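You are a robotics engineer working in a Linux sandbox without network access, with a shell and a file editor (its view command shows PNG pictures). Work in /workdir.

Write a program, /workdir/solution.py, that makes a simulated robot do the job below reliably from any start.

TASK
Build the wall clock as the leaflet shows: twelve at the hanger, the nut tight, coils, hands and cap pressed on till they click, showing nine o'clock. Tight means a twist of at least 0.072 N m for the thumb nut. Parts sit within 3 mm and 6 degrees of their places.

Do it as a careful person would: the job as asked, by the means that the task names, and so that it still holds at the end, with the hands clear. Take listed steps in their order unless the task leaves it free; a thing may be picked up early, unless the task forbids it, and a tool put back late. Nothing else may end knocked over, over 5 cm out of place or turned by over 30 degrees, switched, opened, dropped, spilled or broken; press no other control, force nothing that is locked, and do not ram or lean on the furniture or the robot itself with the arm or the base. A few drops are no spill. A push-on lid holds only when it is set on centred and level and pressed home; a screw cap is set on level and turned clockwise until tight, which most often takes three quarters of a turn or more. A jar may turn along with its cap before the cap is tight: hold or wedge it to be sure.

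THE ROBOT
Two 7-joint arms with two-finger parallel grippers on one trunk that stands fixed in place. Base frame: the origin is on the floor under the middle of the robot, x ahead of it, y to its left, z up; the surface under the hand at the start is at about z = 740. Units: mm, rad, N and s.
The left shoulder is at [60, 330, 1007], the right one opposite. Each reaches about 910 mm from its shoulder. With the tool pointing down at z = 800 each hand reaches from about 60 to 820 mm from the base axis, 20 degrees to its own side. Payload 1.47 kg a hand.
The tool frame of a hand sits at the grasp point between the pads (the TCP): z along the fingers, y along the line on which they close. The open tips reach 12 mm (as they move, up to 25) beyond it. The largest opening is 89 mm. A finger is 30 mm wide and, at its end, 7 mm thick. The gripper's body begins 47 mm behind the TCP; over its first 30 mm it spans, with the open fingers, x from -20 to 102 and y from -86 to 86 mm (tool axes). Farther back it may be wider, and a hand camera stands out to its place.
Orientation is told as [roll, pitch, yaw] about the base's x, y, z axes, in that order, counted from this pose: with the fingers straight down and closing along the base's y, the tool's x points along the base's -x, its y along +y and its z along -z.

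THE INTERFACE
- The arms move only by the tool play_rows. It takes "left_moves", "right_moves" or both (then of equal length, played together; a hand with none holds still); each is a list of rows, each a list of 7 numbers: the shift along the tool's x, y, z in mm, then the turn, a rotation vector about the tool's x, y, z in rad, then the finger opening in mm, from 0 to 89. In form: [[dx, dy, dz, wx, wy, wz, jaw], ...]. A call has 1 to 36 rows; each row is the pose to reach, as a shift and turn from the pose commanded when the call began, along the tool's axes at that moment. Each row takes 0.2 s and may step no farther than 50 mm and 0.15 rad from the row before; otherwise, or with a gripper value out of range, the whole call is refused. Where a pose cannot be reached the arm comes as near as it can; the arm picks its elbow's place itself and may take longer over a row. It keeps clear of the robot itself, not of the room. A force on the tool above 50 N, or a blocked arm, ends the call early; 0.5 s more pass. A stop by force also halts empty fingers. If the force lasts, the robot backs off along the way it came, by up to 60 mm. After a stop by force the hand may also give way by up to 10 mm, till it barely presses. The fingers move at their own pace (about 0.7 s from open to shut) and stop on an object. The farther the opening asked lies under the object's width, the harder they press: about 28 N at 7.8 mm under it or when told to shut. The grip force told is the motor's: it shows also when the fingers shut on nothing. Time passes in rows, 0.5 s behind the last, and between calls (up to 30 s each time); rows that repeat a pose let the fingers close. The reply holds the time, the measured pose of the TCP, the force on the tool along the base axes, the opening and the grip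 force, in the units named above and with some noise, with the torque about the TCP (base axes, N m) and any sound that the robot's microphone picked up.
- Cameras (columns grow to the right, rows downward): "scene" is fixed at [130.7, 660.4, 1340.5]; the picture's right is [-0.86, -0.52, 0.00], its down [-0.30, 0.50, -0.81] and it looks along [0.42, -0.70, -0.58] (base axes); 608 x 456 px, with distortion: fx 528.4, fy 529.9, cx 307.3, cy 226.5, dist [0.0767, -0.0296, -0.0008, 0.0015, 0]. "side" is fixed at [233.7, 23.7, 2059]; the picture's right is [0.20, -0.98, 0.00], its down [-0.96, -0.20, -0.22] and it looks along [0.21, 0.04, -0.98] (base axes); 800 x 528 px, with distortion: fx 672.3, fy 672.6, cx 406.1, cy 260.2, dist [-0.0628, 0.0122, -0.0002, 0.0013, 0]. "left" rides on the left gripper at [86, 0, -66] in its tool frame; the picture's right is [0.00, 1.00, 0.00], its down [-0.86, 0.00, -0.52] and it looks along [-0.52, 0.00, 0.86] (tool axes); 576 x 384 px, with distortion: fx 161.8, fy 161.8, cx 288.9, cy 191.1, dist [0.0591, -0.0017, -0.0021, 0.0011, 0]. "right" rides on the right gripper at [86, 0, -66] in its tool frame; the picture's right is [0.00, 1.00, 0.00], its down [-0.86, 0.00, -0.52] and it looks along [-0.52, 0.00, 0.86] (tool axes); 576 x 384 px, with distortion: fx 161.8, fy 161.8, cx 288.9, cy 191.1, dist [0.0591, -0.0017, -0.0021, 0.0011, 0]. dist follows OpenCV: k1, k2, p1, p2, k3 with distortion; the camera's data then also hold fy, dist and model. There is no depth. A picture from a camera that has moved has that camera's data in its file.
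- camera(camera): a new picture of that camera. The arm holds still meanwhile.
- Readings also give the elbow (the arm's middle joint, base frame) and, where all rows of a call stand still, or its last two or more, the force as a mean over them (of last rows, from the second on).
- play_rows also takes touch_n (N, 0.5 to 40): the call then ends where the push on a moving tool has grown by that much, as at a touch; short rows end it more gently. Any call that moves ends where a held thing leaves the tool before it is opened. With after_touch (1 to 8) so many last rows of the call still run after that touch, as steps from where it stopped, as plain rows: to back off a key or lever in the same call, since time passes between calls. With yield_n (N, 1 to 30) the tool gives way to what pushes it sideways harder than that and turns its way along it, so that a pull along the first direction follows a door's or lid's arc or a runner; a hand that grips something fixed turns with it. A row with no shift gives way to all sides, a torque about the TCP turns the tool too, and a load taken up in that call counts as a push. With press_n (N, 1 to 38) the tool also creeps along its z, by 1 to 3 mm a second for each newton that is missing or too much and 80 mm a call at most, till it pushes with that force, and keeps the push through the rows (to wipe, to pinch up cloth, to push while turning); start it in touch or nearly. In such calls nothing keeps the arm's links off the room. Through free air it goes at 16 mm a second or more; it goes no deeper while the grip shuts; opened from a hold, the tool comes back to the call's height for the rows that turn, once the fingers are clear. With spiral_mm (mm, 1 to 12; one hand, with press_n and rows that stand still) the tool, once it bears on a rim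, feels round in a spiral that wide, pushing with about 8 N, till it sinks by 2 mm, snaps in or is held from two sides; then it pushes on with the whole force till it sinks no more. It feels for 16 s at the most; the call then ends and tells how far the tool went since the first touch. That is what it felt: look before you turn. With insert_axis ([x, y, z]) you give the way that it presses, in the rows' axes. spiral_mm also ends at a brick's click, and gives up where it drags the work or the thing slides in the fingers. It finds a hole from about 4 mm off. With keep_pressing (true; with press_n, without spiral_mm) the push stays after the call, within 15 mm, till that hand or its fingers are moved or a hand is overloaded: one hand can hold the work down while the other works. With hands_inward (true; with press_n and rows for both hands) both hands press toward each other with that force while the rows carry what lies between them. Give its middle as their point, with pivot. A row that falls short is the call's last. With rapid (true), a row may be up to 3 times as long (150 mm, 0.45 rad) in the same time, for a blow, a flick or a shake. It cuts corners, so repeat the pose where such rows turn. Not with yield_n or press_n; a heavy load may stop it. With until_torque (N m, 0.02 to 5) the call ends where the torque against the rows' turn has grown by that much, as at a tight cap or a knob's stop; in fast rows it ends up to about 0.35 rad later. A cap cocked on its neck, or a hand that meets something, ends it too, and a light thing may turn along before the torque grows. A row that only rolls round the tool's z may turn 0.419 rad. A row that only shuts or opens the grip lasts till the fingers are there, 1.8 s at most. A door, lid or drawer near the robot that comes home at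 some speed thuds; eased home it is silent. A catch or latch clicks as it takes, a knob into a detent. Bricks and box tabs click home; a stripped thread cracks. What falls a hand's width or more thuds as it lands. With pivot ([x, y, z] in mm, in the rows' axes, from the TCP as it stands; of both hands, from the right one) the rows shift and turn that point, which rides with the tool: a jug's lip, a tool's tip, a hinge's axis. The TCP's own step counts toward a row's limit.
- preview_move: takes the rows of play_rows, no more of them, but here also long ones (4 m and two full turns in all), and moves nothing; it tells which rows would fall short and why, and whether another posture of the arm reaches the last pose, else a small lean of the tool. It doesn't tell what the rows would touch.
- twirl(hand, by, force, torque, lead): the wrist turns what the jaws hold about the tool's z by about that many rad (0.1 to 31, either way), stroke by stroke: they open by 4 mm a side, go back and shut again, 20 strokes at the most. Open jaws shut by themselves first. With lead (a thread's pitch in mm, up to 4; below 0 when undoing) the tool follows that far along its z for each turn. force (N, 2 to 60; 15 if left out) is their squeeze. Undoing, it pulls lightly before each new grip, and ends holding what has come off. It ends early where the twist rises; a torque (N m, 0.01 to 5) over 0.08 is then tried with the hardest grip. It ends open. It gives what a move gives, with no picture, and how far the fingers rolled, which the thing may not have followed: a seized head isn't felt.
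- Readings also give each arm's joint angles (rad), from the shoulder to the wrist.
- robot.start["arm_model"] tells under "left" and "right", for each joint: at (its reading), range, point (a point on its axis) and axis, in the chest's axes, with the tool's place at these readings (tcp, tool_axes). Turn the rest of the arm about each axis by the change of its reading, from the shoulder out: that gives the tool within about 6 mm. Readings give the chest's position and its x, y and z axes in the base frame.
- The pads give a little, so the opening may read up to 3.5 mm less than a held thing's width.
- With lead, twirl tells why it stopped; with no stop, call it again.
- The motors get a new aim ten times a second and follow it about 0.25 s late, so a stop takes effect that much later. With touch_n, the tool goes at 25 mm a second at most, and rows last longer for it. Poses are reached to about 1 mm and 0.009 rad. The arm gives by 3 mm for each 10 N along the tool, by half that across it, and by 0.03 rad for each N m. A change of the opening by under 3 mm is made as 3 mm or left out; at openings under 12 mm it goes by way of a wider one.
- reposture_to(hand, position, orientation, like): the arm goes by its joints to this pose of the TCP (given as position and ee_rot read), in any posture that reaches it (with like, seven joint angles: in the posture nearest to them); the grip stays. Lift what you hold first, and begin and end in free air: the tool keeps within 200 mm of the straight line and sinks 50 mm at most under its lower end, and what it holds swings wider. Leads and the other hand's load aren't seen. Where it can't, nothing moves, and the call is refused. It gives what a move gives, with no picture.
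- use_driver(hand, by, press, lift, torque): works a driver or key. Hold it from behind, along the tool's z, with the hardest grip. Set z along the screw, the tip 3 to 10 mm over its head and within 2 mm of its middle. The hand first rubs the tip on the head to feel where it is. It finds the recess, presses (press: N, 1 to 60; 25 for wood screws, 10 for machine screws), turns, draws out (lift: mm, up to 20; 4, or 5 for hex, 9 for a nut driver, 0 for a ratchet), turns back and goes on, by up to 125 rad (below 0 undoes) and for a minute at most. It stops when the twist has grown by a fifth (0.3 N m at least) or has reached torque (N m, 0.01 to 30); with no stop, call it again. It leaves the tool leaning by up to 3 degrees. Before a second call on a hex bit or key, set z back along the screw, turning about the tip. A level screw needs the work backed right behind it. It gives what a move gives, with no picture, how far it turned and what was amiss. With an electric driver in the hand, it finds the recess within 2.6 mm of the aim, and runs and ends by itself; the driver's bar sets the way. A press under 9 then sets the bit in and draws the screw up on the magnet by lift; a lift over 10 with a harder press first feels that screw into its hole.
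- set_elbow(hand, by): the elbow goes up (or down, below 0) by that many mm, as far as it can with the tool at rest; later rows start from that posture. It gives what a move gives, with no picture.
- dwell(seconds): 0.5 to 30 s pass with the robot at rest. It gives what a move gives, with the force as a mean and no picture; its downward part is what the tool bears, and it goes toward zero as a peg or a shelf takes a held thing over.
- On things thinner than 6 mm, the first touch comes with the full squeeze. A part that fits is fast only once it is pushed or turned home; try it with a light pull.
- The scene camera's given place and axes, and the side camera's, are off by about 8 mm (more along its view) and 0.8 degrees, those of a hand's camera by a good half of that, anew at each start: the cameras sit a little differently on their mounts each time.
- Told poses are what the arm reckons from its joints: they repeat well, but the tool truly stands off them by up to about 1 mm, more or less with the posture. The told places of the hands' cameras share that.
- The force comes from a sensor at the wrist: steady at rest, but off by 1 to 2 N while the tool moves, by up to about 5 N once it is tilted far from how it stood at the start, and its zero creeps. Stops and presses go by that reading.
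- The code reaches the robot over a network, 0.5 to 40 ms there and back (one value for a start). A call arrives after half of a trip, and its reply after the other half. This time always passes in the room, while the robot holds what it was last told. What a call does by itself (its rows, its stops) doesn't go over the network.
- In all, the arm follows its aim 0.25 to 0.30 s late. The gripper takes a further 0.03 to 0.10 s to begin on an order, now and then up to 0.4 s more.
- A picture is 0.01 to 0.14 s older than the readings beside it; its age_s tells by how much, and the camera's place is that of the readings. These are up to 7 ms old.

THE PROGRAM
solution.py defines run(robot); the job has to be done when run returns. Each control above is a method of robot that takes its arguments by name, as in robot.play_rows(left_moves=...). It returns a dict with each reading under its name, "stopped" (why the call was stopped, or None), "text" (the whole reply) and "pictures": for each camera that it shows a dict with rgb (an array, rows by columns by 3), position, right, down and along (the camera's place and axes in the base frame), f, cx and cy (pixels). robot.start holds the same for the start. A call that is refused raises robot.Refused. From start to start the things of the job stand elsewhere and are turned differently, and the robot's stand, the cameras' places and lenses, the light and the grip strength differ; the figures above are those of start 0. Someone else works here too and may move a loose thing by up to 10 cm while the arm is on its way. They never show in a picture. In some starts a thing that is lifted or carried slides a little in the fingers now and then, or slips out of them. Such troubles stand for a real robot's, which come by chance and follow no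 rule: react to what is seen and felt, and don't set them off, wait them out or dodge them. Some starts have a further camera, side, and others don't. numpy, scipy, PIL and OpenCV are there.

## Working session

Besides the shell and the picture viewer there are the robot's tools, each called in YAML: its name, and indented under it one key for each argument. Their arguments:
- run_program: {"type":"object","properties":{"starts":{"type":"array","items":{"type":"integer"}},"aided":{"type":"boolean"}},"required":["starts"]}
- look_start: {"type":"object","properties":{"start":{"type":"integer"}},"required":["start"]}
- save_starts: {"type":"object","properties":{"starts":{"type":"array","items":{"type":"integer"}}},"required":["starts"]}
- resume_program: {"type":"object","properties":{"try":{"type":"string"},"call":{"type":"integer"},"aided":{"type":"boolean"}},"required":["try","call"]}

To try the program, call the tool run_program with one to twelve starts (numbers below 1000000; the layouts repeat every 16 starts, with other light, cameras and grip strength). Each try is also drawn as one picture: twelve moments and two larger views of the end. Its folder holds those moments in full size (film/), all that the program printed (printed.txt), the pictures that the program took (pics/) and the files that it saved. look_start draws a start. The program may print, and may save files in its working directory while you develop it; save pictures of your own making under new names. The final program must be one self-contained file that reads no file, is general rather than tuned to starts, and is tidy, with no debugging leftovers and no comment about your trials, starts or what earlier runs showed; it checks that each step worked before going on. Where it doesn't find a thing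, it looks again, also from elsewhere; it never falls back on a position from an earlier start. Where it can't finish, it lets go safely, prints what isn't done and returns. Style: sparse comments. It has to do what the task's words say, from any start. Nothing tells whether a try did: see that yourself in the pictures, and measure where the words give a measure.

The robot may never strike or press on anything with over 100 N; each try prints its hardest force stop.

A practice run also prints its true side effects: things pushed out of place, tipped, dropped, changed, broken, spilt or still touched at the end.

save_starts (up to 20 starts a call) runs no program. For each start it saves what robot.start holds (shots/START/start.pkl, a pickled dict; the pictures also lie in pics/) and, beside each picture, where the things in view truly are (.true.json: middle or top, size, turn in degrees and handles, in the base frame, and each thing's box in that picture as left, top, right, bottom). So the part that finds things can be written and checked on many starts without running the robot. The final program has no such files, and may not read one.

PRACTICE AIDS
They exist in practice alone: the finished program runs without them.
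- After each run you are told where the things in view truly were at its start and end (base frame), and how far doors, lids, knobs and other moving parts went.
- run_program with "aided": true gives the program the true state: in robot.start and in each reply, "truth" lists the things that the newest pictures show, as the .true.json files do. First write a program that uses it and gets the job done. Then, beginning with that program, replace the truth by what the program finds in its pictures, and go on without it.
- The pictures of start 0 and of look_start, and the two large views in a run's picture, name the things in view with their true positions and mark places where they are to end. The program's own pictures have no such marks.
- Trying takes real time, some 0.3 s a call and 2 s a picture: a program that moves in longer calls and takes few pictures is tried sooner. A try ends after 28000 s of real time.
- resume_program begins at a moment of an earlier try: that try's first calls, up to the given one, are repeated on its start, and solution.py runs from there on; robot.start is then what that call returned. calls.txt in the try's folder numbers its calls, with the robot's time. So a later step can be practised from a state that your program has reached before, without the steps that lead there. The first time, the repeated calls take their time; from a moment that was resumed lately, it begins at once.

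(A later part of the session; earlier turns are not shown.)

```bash
cd /workdir && cat p6_bench.py
```

```text
CASE_FLOOR, FACE_SEAT = 8.0, 24.0
CASE_PLACE, NEST_PLACE = vec(-35, 0, 0), vec(0, 195, 10)
STANDS = ([box((x - 5, x + 5), (143, 247), (0, 10), 50) for x in (-40, 40)] + [Tube(76, 0, CASE_FLOOR, at=CASE_PLACE[:2])]
          + [Tube(7, 0, high, at=(x, side * y)) for x, y, high in ((-100.5, 51.5, 17), (7, 71.5, 17), (57, 17, 26)) for side in (1, -1)]
          + [Tube(3, 0, 5, at=(-105, -245))])
BACKDROP = [box((0, 500), (-700, 700), (-100, 700), 999)]
SIDE_WALL = [box((-700, 700), (-900, -610), (-20, 900), 999)]


def hand_points(jaw, closed, spare):
    """Points on the gripper in its tool frame, and the room that each needs."""
    half, tip = jaw / 2, tip_depth(closed)
    blocks = [((-15, 15), (half, half + 7 + spare), (tip - 11, tip), 5, 1.0),
              ((-15, 15), (half, half + 14), (tip - 40, tip - 13), 10, 2 + spare / 2),
              ((-18, 18), (half, half + 25), (-47, tip - 40), 15, 6),
              ((-20, 20), (0, 86), (-77, -47), 15, 8),
              ((35, 102), (0, 30), (-85, -47), 17, 8),
              ((0, 0), (0, 0), (-250, -100), 38, 50)]
    rows = []
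    for *spans, gap, need in blocks:
        ticks = [np.linspace(low, high, 1 + math.ceil((high - low) / gap)) for low, high in spans]
        rows += [(x, side * y, z, need) for x in ticks[0] for y in ticks[1] for z in ticks[2] for side in (1, -1)]
    rows = np.array(rows)
    return rows[:, :3], rows[:, 3]


class Bench:
    """What is known to stand on the table."""

    def __init__(self):
        self.board = self.case = self.face = self.movement = None
        self.movement_in = self.face_on = False
        self.spots, self.snags = [], []

    def level_at(self, points):
        on_board = self.board.distance(points * vec(1, 1, 0) + (BOARD_TOP - 6) * UP) < 0
        inside = FACE_SEAT + 4 if self.face_on else CASE_FLOOR
        return np.where(apart(points, self.case.p) < 78, BOARD_TOP + inside, np.where(on_board, BOARD_TOP, TABLE))

    def surroundings(self):
        board = self.board
        leaflet = Body("leaflet", board.world(vec(182, 0, -12)), board.axes @ spin([0, rad(28), 0]), BACKDROP)
        return [Body("stands", board.p, board.axes, STANDS + SIDE_WALL), leaflet]

    def big_things(self):
        return [thing for thing in (self.case, self.face, self.movement) if thing]

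    def screens(self, place):
        """What may hide a part at this place from a camera."""
        return [self.board] + [thing for thing in (self.case, self.face) if apart(thing.p, place) < 130]

    def peaks(self):
        return np.vstack([np.zeros((0, 3))] + [thing.skin() for thing in self.big_things()])

    def other_spots(self, body):
        return [spot for spot in self.spots if not body or body.distance(spot.p + np.outer((4, 16, 28), UP)).min() > 7]

    def support(self, points, things=None):
        """The distance from each point to the table, the board and what is fixed there, and to these things."""
        room = points[:, 2] - TABLE
        for body in (self.board, *self.surroundings()):
            room = np.minimum(room, body.distance(points))
        for body in (self.case, self.face) if things is None else things:
            near = np.linalg.norm(points - body.p, axis=-1) < (80 if body.kind == "spot" else 170)
            if near.any():
                room[near] = np.minimum(room[near], body.distance(points[near]))
        return room

    def room(self, points, without=None):
        parts = [spot for spot in self.other_spots(without) if min(spot.unlike.values()) < 2.4]
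        return self.support(points, [thing for thing in self.big_things() if thing is not without] + parts)

    def hand_fits(self, p, axes, jaw, closed, spare, without=None, margin=0.0):
        if any(np.linalg.norm(p - place) < 5 and abs(axes[:, 1] @ closing) > 0.8 for place, closing in self.snags):
            return False
        points, needs = hand_points(jaw, closed, spare)
        return bool((self.room(p + points @ axes.T, without) >= needs + margin).all())

    def arm_fits(self, arm, p, axes):
        q = arm.chain.posture(p, axes)
        if q is None or arm.chain.posture(p + 45 * UP, axes) is None or any(np.abs(q - bad).max() < 0.35 for bad in arm.balked):
            return False
        joints = arm.chain.forward(q)[0]
        links = joints[4] + np.linspace(0, 1, 4)[:, None] * (joints[3] - joints[4])
        return self.room(links).min() > 68

    def vantage(self, arm, target, azimuth, farther=1.0):
        """A pose whose camera looks at the target from that side, as low and near as the room allows."""
        sight = spin([0, rad(-10), 0]) @ LENS_AXES[:, 2]
        choices = [tool_axes(azimuth + rad(turn), rad(tilt)) for turn in range(0, 360, 15) for tilt in (-25, -12, 0, 15, 30)]
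        for slant, distance in ((48, 105), (38, 125), (45, 160), (22, 135), (25, 175), (40, 220), (10, 200)):
            way = leaning(azimuth, rad(slant))[:, 2]
            for axes in sorted(choices, key=lambda axes: axes @ sight @ way):
                if axes @ sight @ way > -math.cos(rad(27)):
                    break
                p = target + farther * distance * way - axes @ LENS_PLACE
                if self.hand_fits(p - 10 * UP, axes, 89, arm.jaw, 4, margin=8) and self.arm_fits(arm, p, axes):
                    return p, axes
        return None

    def stages(self, arms, size):
        """Free places where a part can be laid down and taken again, the best first."""
        local = vec(*[(x, y, 0) for x in range(-230, 111, 15) for y in range(-280, 101, 15)])
        rim = np.minimum(140 - np.abs(local[:, 0]), 280 - np.abs(local[:, 1]))
        places = self.board.world(local)
        places[:, 2] = self.level_at(places)
        things = self.big_things() + self.surroundings() + self.spots
        free = np.min([apart(places, self.case.p) - 90] + [body.distance(places + 3 * UP) for body in things], 0)
        reach = np.array([apart(places, arm.shoulder) for arm in arms])
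        usable = (np.minimum(free, np.abs(rim)) > size + 4) & (reach.min(0) > 330) & (reach.max(0) < 690)
        merit = (np.minimum(free, size + 35) + np.minimum(np.abs(rim), size + 20) - 15 * (rim < 0)
                 - 0.4 * np.maximum(reach.max(0) - 640, 0) - 0.03 * apart(places, arms[-1].p))
        chosen = []
        for place in places[usable][np.argsort(-merit[usable])]:
            if all(apart(place, other) > 28 for other in chosen):
                chosen.append(place)
        return chosen[:8]


# The width between the pads, the point of the part that lies between them, and how far the tips reach below it.
GRIPS = {"movement": (8.0, vec(0, 0, 23.5), 5.5), "coil": (21.0, vec(0, 0, 4), 1.0), "nut": (21.6, vec(0, 0, 3.8), 2.0),
         "hour": (13.8, vec(0, 0, 3.4), 1.4), "minute": (11.8, vec(0, 0, 3.4), 1.0), "cap": (12.8, vec(0, 0, 5), 3.4)}
BOX_GRIP = (55.5, vec(-8, 0, 7.5), 3.0)
LAY_TILTS = np.radians(np.arange(-30, 71, 5))
LAY_UPS = np.array([tool_axes(0, tilt)[2] for tilt in LAY_TILTS])


def grip_of(body):
    """The movement is taken by its bushing, unless it has fallen over."""
    return BOX_GRIP if body.kind == "movement" and body.tilt > rad(45) else GRIPS[body.kind]


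class Grasp:
    def __init__(self, body, axes, across, depth, spare):
        self.width, point, _ = grip_of(body)
        self.body, self.axes, self.spare, self.jaw = body, axes, spare, self.width + 6 + 1.5 * spare
        self.p = body.world(point) - axes @ vec(across, 0, tip_depth(self.width) - depth)
        self.held = body.within(self.p, axes)

    def fits(self, bench):
        clear = self.held.distance(hand_points(self.jaw, self.width, 0)[0]).min() > 0.8
        return clear and bench.hand_fits(self.p, self.axes, self.jaw, self.width, self.spare, self.body)


def tool_for(held, goal):
    """The tool's pose that brings the held part to the goal's."""
    tool = goal.axes @ held.axes.T
    return goal.p - tool @ held.p, tool


def closing_lines(body):
    flat = [heading(rad(angle)) for angle in range(0, 180, 15)]
    if grip_of(body) is BOX_GRIP:
        lines = list(body.axes.T[:2])
    elif body.kind in POINTING:
        lines = [body.axes[:, 1]]
        if 0.15 < abs(lines[0][2]) < 0.55:
            lines.append(unit(lines[0] * vec(1, 1, 0)))
    elif body.tilt < LEVEL or body.tilt > math.pi - LEVEL:
        lines = flat
    else:
        lines = [spin(body.axes[:, 2] * rad(turn)) @ unit(np.cross(body.axes[:, 2], UP)) for turn in (0, 20, -20, 40, -40)]
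        lines += flat[::2] if body.kind == "cap" else []
    return lines + [-one for one in lines]


def pitched(closing, tilt):
    down = unit(closing * closing[2] - UP)
    return np.c_[np.cross(closing, down), closing, down] @ spin([0, tilt, 0])


def lay_costs(held, width):
    """For each tilt of the tool: how badly the part would be laid down, and how far it would fall."""
    corners = vec((15, 0, tip_depth(width)), (-15, 0, tip_depth(width)))
    lean = np.degrees(np.arccos(np.clip(LAY_UPS @ held.axes[:, 2], -1, 1)))
    fall = np.maximum((held.skin() @ LAY_UPS.T).min(0) - (corners @ LAY_UPS.T).min(0) + 1.2, 0)
    too_far = np.maximum(fall - (4 if held.kind == "cap" else 8), 0)
    return lean + 30 * (lean > 35) + 1.5 * fall + 20 * too_far + 0.1 * np.abs(np.degrees(LAY_TILTS)), fall


def plan_fitting(bench, arm, body, goals):
    """An upright grasp with which the arm can take the part and bring it to one of the goals."""
    if body.tilt > LEVEL:
        return None
    outward, pointing = bearing(body.p - arm.shoulder), 3 * (body.kind in POINTING)
    choices = [pitched(closing, 0) for closing in closing_lines(body)]
    choices.sort(key=lambda axes: abs(wrap(bearing(axes[:, 0]) - outward)) - pointing * axes[:, 0] @ body.axes[:, 0])
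    choices = [axes for axes in choices if bench.arm_fits(arm, Grasp(body, axes, 0, 2, 1).p, axes)]
    acrosses = {"nut": (0,), "coil": (8.5, -8.5)}.get(body.kind, (0, 7.5, -7.5))
    for spare, across, axes in itertools.product((4, 1), acrosses, choices):
        squared = Body(body.kind, body.p, spin(UP * bearing(axes[:, 0]))) if body.kind in ROUND else body
        grasp = Grasp(squared, axes, across, grip_of(body)[2], spare)
        if grasp.fits(bench) and seat_for(bench, arm, grasp.held, goals, body):
            return grasp
    return None


def seat_for(bench, arm, held, goals, without=None):
    """Of the poses in which the part may end, the one that is handiest for the arm."""
    poses = [(*tool_for(held, goal), goal) for goal in goals]
    poses.sort(key=lambda pose: abs(wrap(bearing(pose[1][:, 0]) - bearing(pose[0] - arm.shoulder))))
    width = GRIPS[held.kind][0]
    for p, axes, goal in poses:
        if bench.hand_fits(p, axes, width + 6, width, 0, without, -0.5) and bench.arm_fits(arm, p, axes):
            return goal
    return None


def plan_ferry(bench, arms, body):
    """The arm and grasp that take the part up so that it can be laid down as upright as possible."""
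    options = []
    for closing, tilt in itertools.product(closing_lines(body), (0, 15, -15, 30, -30, 45, 60, 70)):
        axes, askew = pitched(closing, rad(tilt)), math.degrees(math.asin(abs(closing[2])))
        able = [arm for arm in arms if askew < 45 and bench.arm_fits(arm, Grasp(body, axes, 0, -2, 1).p, axes)]
        for arm, across, depth in itertools.product(able, (0, 4, -4, 7, -7, 10, -10, 11.5, -11.5), (0.5, 2, 3.5, 5, 7, 9)):
            grasp = Grasp(body, axes, across, depth, 1)
            cost = lay_costs(grasp.held, grasp.width)[0].min() + 0.15 * abs(tilt) + 0.4 * askew + 0.3 * abs(across)
            cost += 5 * (arm.side == "right") - depth + 5 * max(0, 3.5 - min(depth, 15 - abs(across)))
            options += [(cost, arm, axes, across, depth, 4), (cost + 8, arm, axes, across, depth, 1)]
    for _, arm, *choice in sorted(options, key=lambda option: option[0]):
        grasp = Grasp(body, *choice)
        if grasp.fits(bench):
            return arm, grasp
    return None


def plan_laying(bench, arm, stages):
    """The tool's pose that lays the held part on a free place."""
    held, width = arm.held, arm.held_width
    costs, falls = lay_costs(held, width)
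    for k in np.argsort(costs):
        for stage, turn in itertools.product(stages, (0, 30, -30, 60, -60, 90, -90, 120, -120, 150, -150)):
            axes = tool_axes(bearing(stage - arm.shoulder) + rad(turn), LAY_TILTS[k])
            p = stage - axes @ held.middle
            p[2] = stage[2] + falls[k] - (held.skin() @ axes[2]).min()
            if bench.hand_fits(p, axes, width + 12, width, 3) and bench.arm_fits(arm, p, axes):
                return p, axes
    return None


def plan_feeling(bench, arms, cap):
    """The arm, and the poses in which its shut finger tips would touch the ground under the cap and beside it."""
    level = bench.level_at(cap.middle)
    under = vec(*cap.middle[:2], level + tip_depth(4))
    for arm, turn, side in itertools.product(arms, (0, 45, -45, 90, -90, 135, -135), (1, -1)):
        axes = tool_axes(bearing(under - arm.shoulder) + rad(turn))
        beside = under + 26 * side * axes[:, 1]
        if (bench.level_at(beside + grid(12, 6)) == level).all() and all(
                bench.hand_fits(p, axes, 4, 4, 2, cap) and bench.arm_fits(arm, p, axes) for p in (under + 10 * UP, beside + 1.5 * UP)):
            return arm, (under, beside), axes
    return None


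def plan_rolling(bench, arms, cap):
    """The arm, and the line along which its finger tips roll the round cap over onto its foot."""
    if cap.kind != "cap" or cap.tilt < LEVEL:
        return None
    way, length, level = unit(cap.axes[:, 2] * vec(-1, -1, 0)), 6.3 * cap.tilt, bench.level_at(cap.middle)
    track = vec(*cap.middle[:2], level + 12) + np.linspace(0, length + 8, 6)[:, None] * way
    if (bench.level_at(track[:, None] + grid(3, 3)) != level).any() or bench.room(track, cap).min() < 7:
        return None
    start = vec(*(cap.middle - way * length / 2)[:2], level + 9.6 + tip_depth(4))
    line = start + np.linspace(0, 2 * length, 17)[:, None] * way
    for arm, side in itertools.product(arms, (1, -1)):
        axes = tool_axes(bearing(side * way))
        if all(bench.hand_fits(p, axes, 4, 4, 1, cap) and bench.arm_fits(arm, p, axes) for p in line[::4]):
            return arm, line, axes
    return None


def plan_dragging(bench, arms, body):
    """The arm, and the line along which its shut finger tips draw a hemmed-in part into the open."""
    level, point = bench.level_at(body.middle), body.world(grip_of(body)[1])
    cells = vec(*point[:2], level + 5) + grid(75, 3)
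    blocked = cells[(bench.room(cells, body) < 3) | (bench.level_at(cells) != level)]
    tracks = [point + np.linspace(0, 40, 14)[:, None] * heading(rad(angle)) for angle in range(0, 360, 15)]
    tracks.sort(key=lambda track: -apart(track[:, None], blocked).min(1, initial=30).sum())
    bench.spots = [spot for spot in bench.spots if apart(spot.p, point) > 40]
    for track, across, arm, turn in itertools.product(tracks[:6], (0, 6, 11), arms, (0, 180, 90, -90)):
        way = unit(track[-1] - track[0])
        line = track + across * way / (1 + turn % 180 / 90) + (4 + tip_depth(4)) * UP
        axes = tool_axes(bearing(way) + rad(turn))
        if all(bench.hand_fits(p, axes, 4, 4, 1, body) and bench.arm_fits(arm, p, axes) for p in line[::4]):
            return arm, line, axes
    return None


def plan_pinch(bench, arm, goal):
    """A pinch on the face's rim that the arm can make where the face lies and where it is to go."""
    face = bench.face
    for angle, side in itertools.product((90, 70, 110, 45, 135, -90, -70, -110, -45, -135, 180, 0), (1, -1)):
        outward = face.axes @ heading(rad(angle))
        axes = np.c_[side * np.cross(outward, face.axes[:, 2]), -side * outward, -face.axes[:, 2]]
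        p = face.p + 76 * outward + (5.2 + tip_depth(8)) * face.axes[:, 2]
        poses = (p, axes), tool_for(face.within(p, axes), goal)
        if all(bench.hand_fits(*pose, 26, 8, 1, face) and bench.arm_fits(arm, *pose) for pose in poses):
            return p, axes
    raise Trouble("the fingers can't get at the face")
```

```bash
cd /workdir && cat p6_read.py p1_base.py
```

```text
def rough_face(centre, views):
    """Where the face lies, flat or aslant, by the outline of its pink plate within the rim."""
    eyes, rays = np.zeros((2, 0, 3))
    for view in views:
        green = cv2.GaussianBlur(tones(np.log(view.rgb + 12))[..., 2], (0, 0), 0.8)
        disc = centre + grid(70, 7)
        pink = np.percentile(sample(green, view.project(disc)), 20)
        patch = patch_at(np.uint8(green < pink + 0.14), view, disc)
        for contour in cv2.findContours(np.uint8(patch), cv2.RETR_EXTERNAL, cv2.CHAIN_APPROX_NONE)[0]:
            pixels = contour[sample(cv2.erode(view.open, np.ones((9, 9))), contour[:, 0]) > 0, 0]
            if len(pixels) and pink < -0.1:
                eyes, rays = np.vstack([eyes, [view.place] * len(pixels)]), np.vstack([rays, view.rays(pixels)])

    def misses(pose):
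        axes = spin(vec(*pose[3:], 0) / 70)
        starts, ways = (eyes - pose[:3]) @ axes, rays @ axes
        return np.max([apart(starts + ways * (z - starts[:, 2:]) / ways[:, 2:], 0) for z in (4, 12)], 0) - 74

    pose = vec(*centre, 0, 0)
    for scale in (8, 3, 1) if len(rays) else ():
        pose = least_squares(misses, pose, loss="cauchy", f_scale=scale).x
    return Body("face", pose[:3], spin(vec(*pose[3:], 0) / 70))


def read_overview(bench, views, ignored=()):
    """Finds the board, the case, the face and the movement; tells whether the first three are in sight."""
    plan = Plan(vec(0, 0, 0), 0, (280, 960), (-420, 580), 3.0, lambda points: BOARD_TOP)
    image, valid = plan.blend(views)
    tone = tones(image)
    _, warm, green = np.moveaxis(tone - np.median(tone[valid], 0), -1, 0)
    cells = plan.largest(valid & (green - warm / 2 > 0.2) & (green > 0.05), 15)
    if len(cells) * plan.cell ** 2 < 0.5 * 280 * 560:
        return False
    centre, sides, angle = cv2.minAreaRect(np.float32(cells[:, :2]))
    board = Body("board", vec(*centre, BOARD_TOP), spin(UP * wrap(rad(angle + 90 * (sides[0] > sides[1])), math.pi)))
    bench.board = fit(slide(board, views, grid(12, 2)), views, freedom=FLAT)
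    local = (plan.points - board.p) @ board.axes
    near = valid & (np.abs(local[..., 0] + 70) < 245) & (np.abs(local[..., 1]) < 420)
    pink = plan.largest(near & (green < -0.17))
    if len(pink) * plan.cell ** 2 < 6000:
        return False
    face = rough_face(pink.mean(0) + 15 * UP, views)
    if bench.face_on:
        bench.face.p[:2] = bench.case.p[:2] = face.p[:2]
        return True
    bench.face = face
    if not bench.case or apart(bench.face.p, board.world(CASE_PLACE)) > 165:
        cases = [Body("case", board.world(CASE_PLACE), spin(UP * rad(yaw))) for yaw in range(0, 360, 6)]
        bench.case = fit(best_of(slide(case, views, grid(14, 2)) for case in cases), views, freedom=FLAT)
    for place in ignored:
        near &= apart(plan.points, place) > 45
    lump = () if bench.movement_in else grey_lump(bench, plan, views, near)
    if len(lump):
        bench.movement = rough_movement(lump.mean(0))
    return True


def rough_movement(place):
    return Body("movement", place, solids=[Tube(45, 0, 56)])


def grey_lump(bench, plan, views, near):
    """The movement is black but glossy, so it is told by being darker than, or of another hue than, all that it may lie on."""
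    points, total, count = plan.points, 0, 1e-9
    on_board, from_face = bench.board.distance(points - UP) < 0, apart(points, bench.face.p)
    surfaces = on_board, near & ~on_board, apart(points, bench.case.p) < 75, from_face < 75
    for view in views:
        image, weight = plan.redraw(view)
        tone, shown = tones(image), (weight > 0) & (image.max(-1) < math.log(260))
        usual = vec(*[np.median(tone[surface & shown], 0) for surface in surfaces if shown[surface].any()]).reshape(-1, 3)
        hue = np.linalg.norm((tone[..., None, 1:] - usual[:, 1:]) * (1, 1.6), axis=-1)
        odd = (hue + 0.3 * np.maximum(usual[:, 0] - tone[..., :1] - 0.4, 0)).min(-1, initial=0.35)
        total, count = total + odd * shown, count + shown
    lump = near & (total / count > 0.19) & (abs(from_face - 78) > 8) & (apart(points, bench.case.world(vec(90, 0, 0))) > 22)
    return plan.largest(cv2.morphologyEx(np.uint8(lump), cv2.MORPH_OPEN, np.ones((7, 7))))


def blockers(bench):
    """The big things, whose images would otherwise be taken for small ones."""
    case, face, on = bench.case, bench.face, bench.face_on
    things = [Body("case", case.p, case.axes, [Tube(81, 0, 36, 72 * on), box((70, 106), (-14, 14), (0, 21), 50)]),
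              Body("face", face.p, face.axes, face.solids[2:] if on else [Tube(82, -10, 14)])]
    return things + bench.surroundings() + ([bench.movement] if bench.movement else [])


def read_survey(bench, views):
    plan = Plan(bench.board.p, bench.board.yaw, (-370, 180), (-460, 400), 1.5, lambda points: bench.level_at(points) + 4)
    bench.spots = find_spots(plan, views, blockers(bench))


def update_spots(bench, views, kind, place):
    """Renews the spots around a place from close views, and gives the one there that looks most like this kind."""
    plan = Plan(place, bench.board.yaw, (-70, 70), (-70, 70), 1.0, lambda points: bench.level_at(points) + 4)
    fresh = [spot for spot in find_spots(plan, views, blockers(bench)) if apart(spot.p, place) < 52]
    bench.spots = [spot for spot in bench.spots if apart(spot.p, place) > 48] + fresh
    fresh = [spot for spot in fresh if spot.unlike[kind] < 6]
    return min(fresh, key=lambda spot: spot.unlike[kind] + apart(spot.p, place) / 12).p if fresh else None


def identify(bench, kind, place, views):
    poses = locate(kind, place, bench, views)
    least = max(0.33, locate("nut", place, bench, views)[0].score) if kind == "coil" else 0.3 if kind in ("cap", "movement") else 0.4
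    return poses if poses[0].score > least else []


def find_dial(face, views):
    """The face's pose by its holes, with twelve at the gold mark on its rim."""
    rough = rough_face(face.p, views)
    angles = np.radians(np.arange(360))
    ring = rough.world(vec(*[radius * heading(angle) + 12.5 * UP for angle in angles for radius in (73.5, 75.5)]))
    warmth = np.ma.array([tones(np.log(view.colours(ring) + 12))[:, 1] for view in views], mask=[~view.sees(ring) for view in views])
    warmth = np.ma.median(warmth, 0).filled(-1).reshape(-1, 2).min(1)
    twelve = angles[ndimage.uniform_filter1d(warmth, 5, mode="wrap").argmax()]
    guesses = [Body("dial", rough.p, rough.axes @ spin(UP * (twelve + rad(turn)))) for turn in range(-4, 5)]
    return fit(best_of(slide(dial, views, grid(4, 0.8, (-2, 0, 2))) for dial in guesses), views, (2, 1.5, 1, 0.8))


def hinge(body, point, axis):
    return np.r_[np.cross(axis, body.middle - point), axis]


def held_as_seen(body, view):
    """How the part lies in the fingers, where it can have sunk and turned but hardly shifted."""
    kind, sinks = body.kind, np.arange(-12, 3, 0.4)[:, None] * UP
    if kind == "dial":
        seen = fit(body.copy(), [view], (3, 2, 1.2, 0.8, 0.8))
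    else:
        turning, point = kind in (*POINTING, "movement"), body.world(GRIPS[kind][1])
        turns = np.radians(np.arange(-14, 15, 2)) if turning else [0]
        seen = best_of(slide(Body(kind, body.p, spin(UP * turn) @ body.axes), [view], sinks) for turn in turns)
        hinges = [hinge(seen, point, axis) for axis in (UP, view.tool[:, 1]) if turning]
        fit(seen, [view], (1.5, 1, 0.8), np.array([FREE[2], np.r_[view.tool[:, 1], 0, 0, 0], *hinges]))
    if seen.score < 0.2 or np.linalg.norm(seen.p - body.p) > (7 if kind == "movement" else 2.8) or seen.tilt > rad(6):
        raise Trouble(f"the {NAMES[kind]} has slid in the fingers")
    if kind in ("dial", "movement"):
        return seen
    return Body(kind, vec(*body.p[:2], seen.p[2]), spin(UP * seen.yaw))


def on_post(kind, seat, views, clock):
    """The part, if it is seen on or over its seat."""
    yaws = np.radians(np.arange(0, 360, 4)) if kind in POINTING else [0]
    shifts = grid(0.7, 0.7, np.arange(-1, 10, 0.6))
    body = best_of(slide(Body(kind, seat, spin(UP * yaw)), views, shifts, [clock]) for yaw in yaws)
    fit(body, views, (1.2, 0.8, 0.8), FREE[[0, 1, 2, 5]], [clock])
    return body if body.score > (0.32 if kind == "cap" else 0.22) else None


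def topped(nut, top):
    """The nut looks the same either way up, so it is turned to match the way its top was last known to point."""
    return nut if nut.axes[:, 2] @ top >= 0 else Body("nut", nut.world(7.5 * UP), nut.axes @ spin(vec(math.pi, 0, 0)))
import contextlib
import itertools
import math
from functools import cached_property, lru_cache

import cv2
import numpy as np
from scipy import ndimage
from scipy.optimize import least_squares
from scipy.spatial.transform import Rotation

DOWN = np.diag([-1.0, 1.0, -1.0])
UP = np.array([0.0, 0.0, 1.0])
LENS_PLACE = np.array([86.3, 0.0, -66.5])
LENS_AXES = np.array([[0, -0.856, -0.517], [1, 0, 0], [0, -0.517, 0.856]])
rad = math.radians


def vec(*values):
    return np.array(values, float)


def unit(v):
    return v / np.linalg.norm(v, axis=-1, keepdims=True)


def wrap(angle, period=2 * math.pi):
    return (angle + period / 2) % period - period / 2


def apart(a, b):
    """The distance between points as seen from above."""
    return np.linalg.norm((a - b)[..., :2], axis=-1)


def heading(angle):
    return vec(math.cos(angle), math.sin(angle), 0)


def bearing(v):
    return math.atan2(v[1], v[0])


def spin(rotvec):
    return cv2.Rodrigues(np.asarray(rotvec, float))[0]


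def spin_of(matrix):
    return Rotation.from_matrix(matrix).as_rotvec()


def leaning(towards, tilt, yaw=0.0):
    return spin(heading(towards + math.pi / 2) * tilt) @ spin(UP * yaw)


def tool_axes(azimuth, tilt=0.0):
    """Fingers down with the camera toward azimuth; a positive tilt raises the camera."""
    return spin(UP * (azimuth + math.pi)) @ spin([0, tilt, 0]) @ DOWN


def tip_depth(jaw):
    return math.sqrt(55.0 ** 2 - (jaw / 2 - 9) ** 2) - 30.04


def straight(start, goal, step=40.0):
    shift, turn = goal[0] - start[0], spin_of(goal[1] @ start[1].T)
    count = max(1, math.ceil(np.linalg.norm(shift) / step), math.ceil(np.linalg.norm(turn) / 0.14))
    return [(start[0] + shift * k / count, spin(turn * k / count) @ start[1]) for k in range(1, count + 1)]


class Chain:
    def __init__(self, start, side):
        model = start["arm_model"][side]
        chest, origin = np.array(start["chest axes"]).T, np.array(start["chest position"])
        self.at, self.range = np.array(model["at"]), np.array(model["range"])
        self.points = np.array(model["point"] + [model["tcp"]]) @ chest.T + origin
        self.axes = unit(np.array(model["axis"]) @ chest.T)
        self.tool = Rotation.from_matrix(chest @ np.array(model["tool_axes"]).T).as_matrix()

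    def forward(self, q):
        turned, points, axes = np.eye(3), [self.points[0]], []
        for i in range(7):
            axes.append(turned @ self.axes[i])
            turned = turned @ spin(self.axes[i] * (q[i] - self.at[i]))
            points.append(points[-1] + turned @ (self.points[i + 1] - self.points[i]))
        return np.array(points), np.array(axes), turned @ self.tool

    def solve(self, p, axes, q):
        q = np.array(q, float)
        for _ in range(40):
            points, joint_axes, tool = self.forward(q)
            error = np.r_[(p - points[7]) / 300, spin_of(axes @ tool.T), -q[2]]
            if np.abs(error).max() < 5e-4:
                return q
            jac = np.vstack([np.cross(joint_axes, points[7] - points[:7]).T / 300, joint_axes.T, np.eye(7)[2]])
            step = np.linalg.solve(jac.T @ jac + 1e-4 * np.eye(7), jac.T @ error)
            q += step * min(1, 0.4 / np.abs(step).max())
        return None

    def posture(self, p, axes):
        """Joint angles with the elbow straight up, or None where the pose is out of easy reach."""
        azimuth = bearing(p - 247 * axes[:, 2] - self.points[0])
        q = vec(azimuth * self.axes[0][2], 0.4, 0, 1.7, 0, 1.0, 0)
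        for joint, line in ((5, 2), (6, 0)):
            _, joint_axes, tool = self.forward(q)
            q[joint] += math.atan2(np.cross(tool[:, line], axes[:, line]) @ joint_axes[joint], tool[:, line] @ axes[:, line])
        q = self.solve(p, axes, q)
        if q is None:
            return None
        q = wrap(q)
        inside = (q > self.range[:, 0] + 0.1) & (q < self.range[:, 1] - 0.1)
        return q if inside.all() and q[3] > 0.62 and abs(q[4]) < 2 else None
```

```bash
cd /workdir && cat p4_arm.py; cat x2.py mk.sh ev.sh lg.sh
```

```text
TABLE, BOARD_TOP, LOOSE_TOP, SHAFT_TOP = 740.0, 752.0, 770.0, 809.0
NAMES = {"movement": "movement", "case": "case", "face": "face", "dial": "face", "coil": "coil", "nut": "nut",
         "hour": "hour hand", "minute": "minute hand", "cap": "cap"}


class Trouble(Exception):
    """A step went wrong in a way that another attempt may mend."""


class Unfinished(Exception):
    """The job can't go on."""


class Arm:
    def __init__(self, robot, side):
        self.robot, self.side = robot, side
        self.chain = Chain(robot.start, side)
        self.shoulder = self.chain.points[0]
        self.mount, self.finger_views, self.balked = np.zeros(6), [], []
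        self.jaw, self.held, self.held_width, self.fastened = 89.0, None, 0.0, False
        self.read(robot.start)

    def listen(self, text):
        """A part snaps as it goes home and pops as it comes off again."""
        home, off = max(text.rfind("snap"), text.rfind("rose to the torque")), text.rfind("pop")
        if home != off:
            self.fastened = home > off

    def read(self, reply, path=None):
        """Takes in a reply. Rows count from the commanded pose, so that is tracked beside the reached one."""
        self.stopped, text = reply.get("stopped"), reply.get("text", "")
        self.listen(text)
        self.p = np.array(reply[self.side + "_position"], float)
        self.axes = Rotation.from_euler("xyz", reply[self.side + "_ee_rot"]).as_matrix() @ DOWN
        self.width = reply[self.side + "_gripper_width"]
        self.force = np.array(reply[self.side + "_force"], float)
        self.q = np.array(reply[self.side + "_joint angles"], float)
        aim = None
        if path and "out of reach" not in text and "now the measured" not in text:
            aim = path[-1]
            if self.stopped:
                fine = [pose for a, b in zip(path, path[1:]) for pose in straight(a, b, 0.25)]
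                aim = min(fine, key=lambda pose: np.linalg.norm(pose[0] - self.p))
        if aim is None or np.linalg.norm(aim[0] - self.p) > 2.5:
            self.aim, self.aim_axes, self.doubt = self.p, self.axes, 1.0
        elif np.linalg.norm(aim[0] - path[0][0]) > 0.3 or len(path) == 1:
            share = self.doubt / (self.doubt + 1)
            self.aim = aim[0] + share * (self.p - aim[0])
            self.aim_axes = spin(share * spin_of(self.axes @ aim[1].T)) @ aim[1]
            self.doubt = share + 0.03
        else:
            self.aim, self.aim_axes = aim
        if self.held and (self.width < self.held_width - 2.5 or "left the tool" in text):
            raise Trouble(f"the {NAMES[self.held.kind]} slipped in the fingers")
        return text

    def play(self, poses, jaw=None, **options):
        self.jaw = self.jaw if jaw is None else float(np.clip(jaw, 0, 89))
        rows = [[*map(float, self.aim_axes.T @ (p - self.aim)), *map(float, spin_of(self.aim_axes.T @ axes)), self.jaw]
                for p, axes in poses]
        path = None if "press_n" in options else [(self.aim, self.aim_axes)] + poses
        self.read(self.robot.play_rows(**{self.side + "_moves": rows}, **options), path)

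    def follow(self, poses, jaw=None, **options):
        while poses:
            turns = [np.linalg.norm(spin_of(self.aim_axes.T @ axes)) for _, axes in poses[:36]]
            count = next((k for k, turn in enumerate(turns) if turn > 2.8), len(turns))
            self.play(poses[:count], jaw, **options)
            if self.stopped or count == len(poses):
                return
            poses = straight((self.aim, self.aim_axes), poses[count]) + poses[count + 1:]

    def move(self, p=None, axes=None, jaw=None, step=40.0, hold=0, **options):
        goal = (self.aim if p is None else p, self.aim_axes if axes is None else axes)
        self.follow(straight((self.aim, self.aim_axes), goal, step) + [goal] * hold, jaw, **options)

    def lower(self, p, slow=8.0, touch=4.0, step=1.2):
        """Goes straight to p, the last stretch slowly, unless something is touched; tells how far short it ended."""
        start, way = (self.aim, self.aim_axes), p - self.aim
        near = (p - way * min(1, slow / (np.linalg.norm(way) + 1e-9)), self.aim_axes)
        self.follow(straight(start, near, 4.5) + straight(near, (p, self.aim_axes), step), touch_n=touch)
        return self.p[2] - p[2]

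    def press(self, force):
        """Pushes down and eases off in steps, aiming a little toward the shoulder because the loaded arm stretches out."""
        way = self.aim_axes.T @ unit(0.36 * unit((self.shoulder - self.p) * vec(1, 1, 0)) - UP)
        for push in (force, 9.0, 2.0):
            self.move(hold=5, press_n=push, insert_axis=way.tolist())

    def grip(self, jaw):
        self.move(jaw=jaw, hold=2)

    @property
    def carried(self):
        return self.held.riding(self.p, self.axes)

    def perch(self, p, axes, height):
        """A reachable pose above the given one, drawn toward the shoulder where need be."""
        inward = unit((self.shoulder - p) * vec(1, 1, 0))
        for back in (0, 10, 20, 40, 70, 110, -30, -60):
            high = vec(p[0], p[1], max(p[2], height)) + back * inward
            q = self.chain.posture(high, axes)
            if q is not None:
                return high, q
        return vec(p[0], p[1], max(p[2], height)), self.q

    def travel(self, p, axes, peaks, jaw=None):
        """Up, over by the joints so that the wrist never turns through its stop, and down; a load is kept low."""
        slant = math.acos(np.clip(-max(axes[2, 2], self.axes[2, 2]), -1, 1))
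        spread, floor, hang, step = math.inf, SHAFT_TOP, 36.0, 40.0
        if self.held:
            skin = self.held.skin()
            extent = np.linalg.norm(skin[:, :2], axis=1).max()
            floor, step = LOOSE_TOP, 20.0
            hang = max(25, skin[:, 2].max()) + 8 + extent * (0.15 + math.sin(slant))
            spread = 55 + extent if slant < rad(20) else spread

        def level(place):
            return peaks[apart(peaks, place) < spread, 2].max(initial=floor) + hang + 25 * (slant > rad(36))

        first, q0 = self.perch(self.aim, self.aim_axes, level(self.aim))
        last, q1 = self.perch(p, axes, level(p))
        if abs(self.q[2]) > 0.45 or np.abs(self.q - q0)[[0, 4, 6]].max() > 0.9:
            self.move(first, step=20)
            with contextlib.suppress(self.robot.Refused):
                self.reposture(first + 50 * UP, self.aim_axes, q0)
            first = self.aim
        poses = straight((self.aim, self.aim_axes), (first, self.aim_axes), 20)
        count = max(np.abs(q1 - q0).max() / 0.4, np.linalg.norm(last - first) / (step - 2))
        for share in np.linspace(0, 1, 2 + int(count))[1:-1]:
            points, _, tool = self.chain.forward(q0 + share * (q1 - q0))
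            poses += straight(poses[-1], (vec(*points[7, :2], max(points[7, 2], level(points[7]))), tool), step)
        poses += straight(poses[-1], (last, axes), step) + [(last, axes)]
        self.follow(poses + straight(poses[-1], (p, axes), 20) + [(p, axes)] * 2, jaw)
        if not self.stopped and 2.5 < np.linalg.norm(self.p - p) < 25:
            self.move(p, axes, step=10, touch_n=6.0)
        if np.linalg.norm(self.p - p) > 25:
            self.balked.append(q1)
        if np.linalg.norm(self.p - p) > 4:
            raise Trouble(f"the {self.side} arm stopped short")

    def reposture(self, p, axes, q):
        angles = Rotation.from_matrix(axes @ DOWN).as_euler("xyz")
        reply = self.robot.reposture_to(hand=self.side, position=p.tolist(), orientation=angles.tolist(), like=q.tolist())
        self.doubt = 0.2
        self.read(reply, [(p, axes)])

    def look(self):
        reply = self.robot.camera(camera=self.side)
        self.listen(reply.get("text", ""))
        return View(reply["pictures"][self.side], self.p, self.axes, self.width, self.mount)


import random as _random
_DROP = {'dial': 0.35, 'movement': 0.35, 'coil': 0.15, 'nut': 0.4, 'hour': 0.45, 'minute': 0.45, 'cap': 0.35}
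_follow0, _travel0, _st = Arm.follow, Arm.travel, {'in': False, 'n': {}}
def _travel(self, *a, **k):
    _st['in'] = True
    try: return _travel0(self, *a, **k)
    finally: _st['in'] = False
def _follow(self, poses, jaw=None, **o):
    if 'rng' not in _st: _st['rng'] = _random.Random(int(self.robot.start['left_position'][0] * 1000))
    rng = _st['rng']
    if _st['in'] and self.held and len(poses) > 6 and not o and _st['n'].get(self.held.kind, 0) < 2 and rng.random() < _DROP[self.held.kind]:
        _st['in'] = False
        _st['n'][self.held.kind] = _st['n'].get(self.held.kind, 0) + 1
        k = int(len(poses) * (0.25 + 0.6 * rng.random()))
        _follow0(self, poses[:k + 1], jaw)
        _say('TESTDROP', self.held.kind, self.carried.p.round())
        self.robot.play_rows(**{self.side + '_moves': [[0, 0, 0, 0, 0, 0, self.width + 8]] * 3})
        self.play([(self.aim, self.aim_axes)] * 3, 0)
        poses = poses[k + 1:] or [poses[-1]]
    return _follow0(self, poses, jaw, **o)
Arm.travel, Arm.follow = _travel, _follow
_press0 = Arm.press
def _press(self, force):
    if self.held and self.held.kind != 'coil' and _st['rng'].random() < 0.6:
        _say('TESTWEAK'); self.move(hold=5, press_n=2.5); return
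    return _press0(self, force)
Arm.press = _press
#!/bin/sh
cd /workdir
cat p1_base.py p2_shapes.py p3_view.py p4_arm.py p5_find.py p6_bench.py p6_read.py p7_job.py > clean.py
if [ "$1" = final ]; then cp clean.py solution.py; else cat clean.py $1 dev2.py devlog.py > solution.py; fi
python3 -m py_compile solution.py
#!/bin/sh
# ev.sh RUN lo hi [pattern] [width]
awk -v lo=$2 -v hi=$3 '{if ($1 ~ /^#[0-9]+$/) n=substr($1,2)+0; if (n>=lo && n<=hi) print}' /workdir/runs/$1/out.txt | grep -E "${4:-.}" | sed -E 's/ \[[0-9.]+s\]$//; s/^ +//; s/ t[0-9]+ / /; s/\[ +/[/g; s/ +/ /g' | cut -c1-${5:-170}
#!/bin/sh
# lg.sh RUN lo hi : raw log between calls
awk -v lo=$2 -v hi=$3 '{if ($1 ~ /^[0-9]+$/) n=$1; if (n>=lo && n<=hi) print}' /workdir/runs/$1/log.txt | sed 's/; the commanded pose now lies on the row.s line, as far along as the tool got//; s/the force on the tool changed by as much as was asked/TOUCH/; s/play_rows //' | cut -c1-${4:-230}
```

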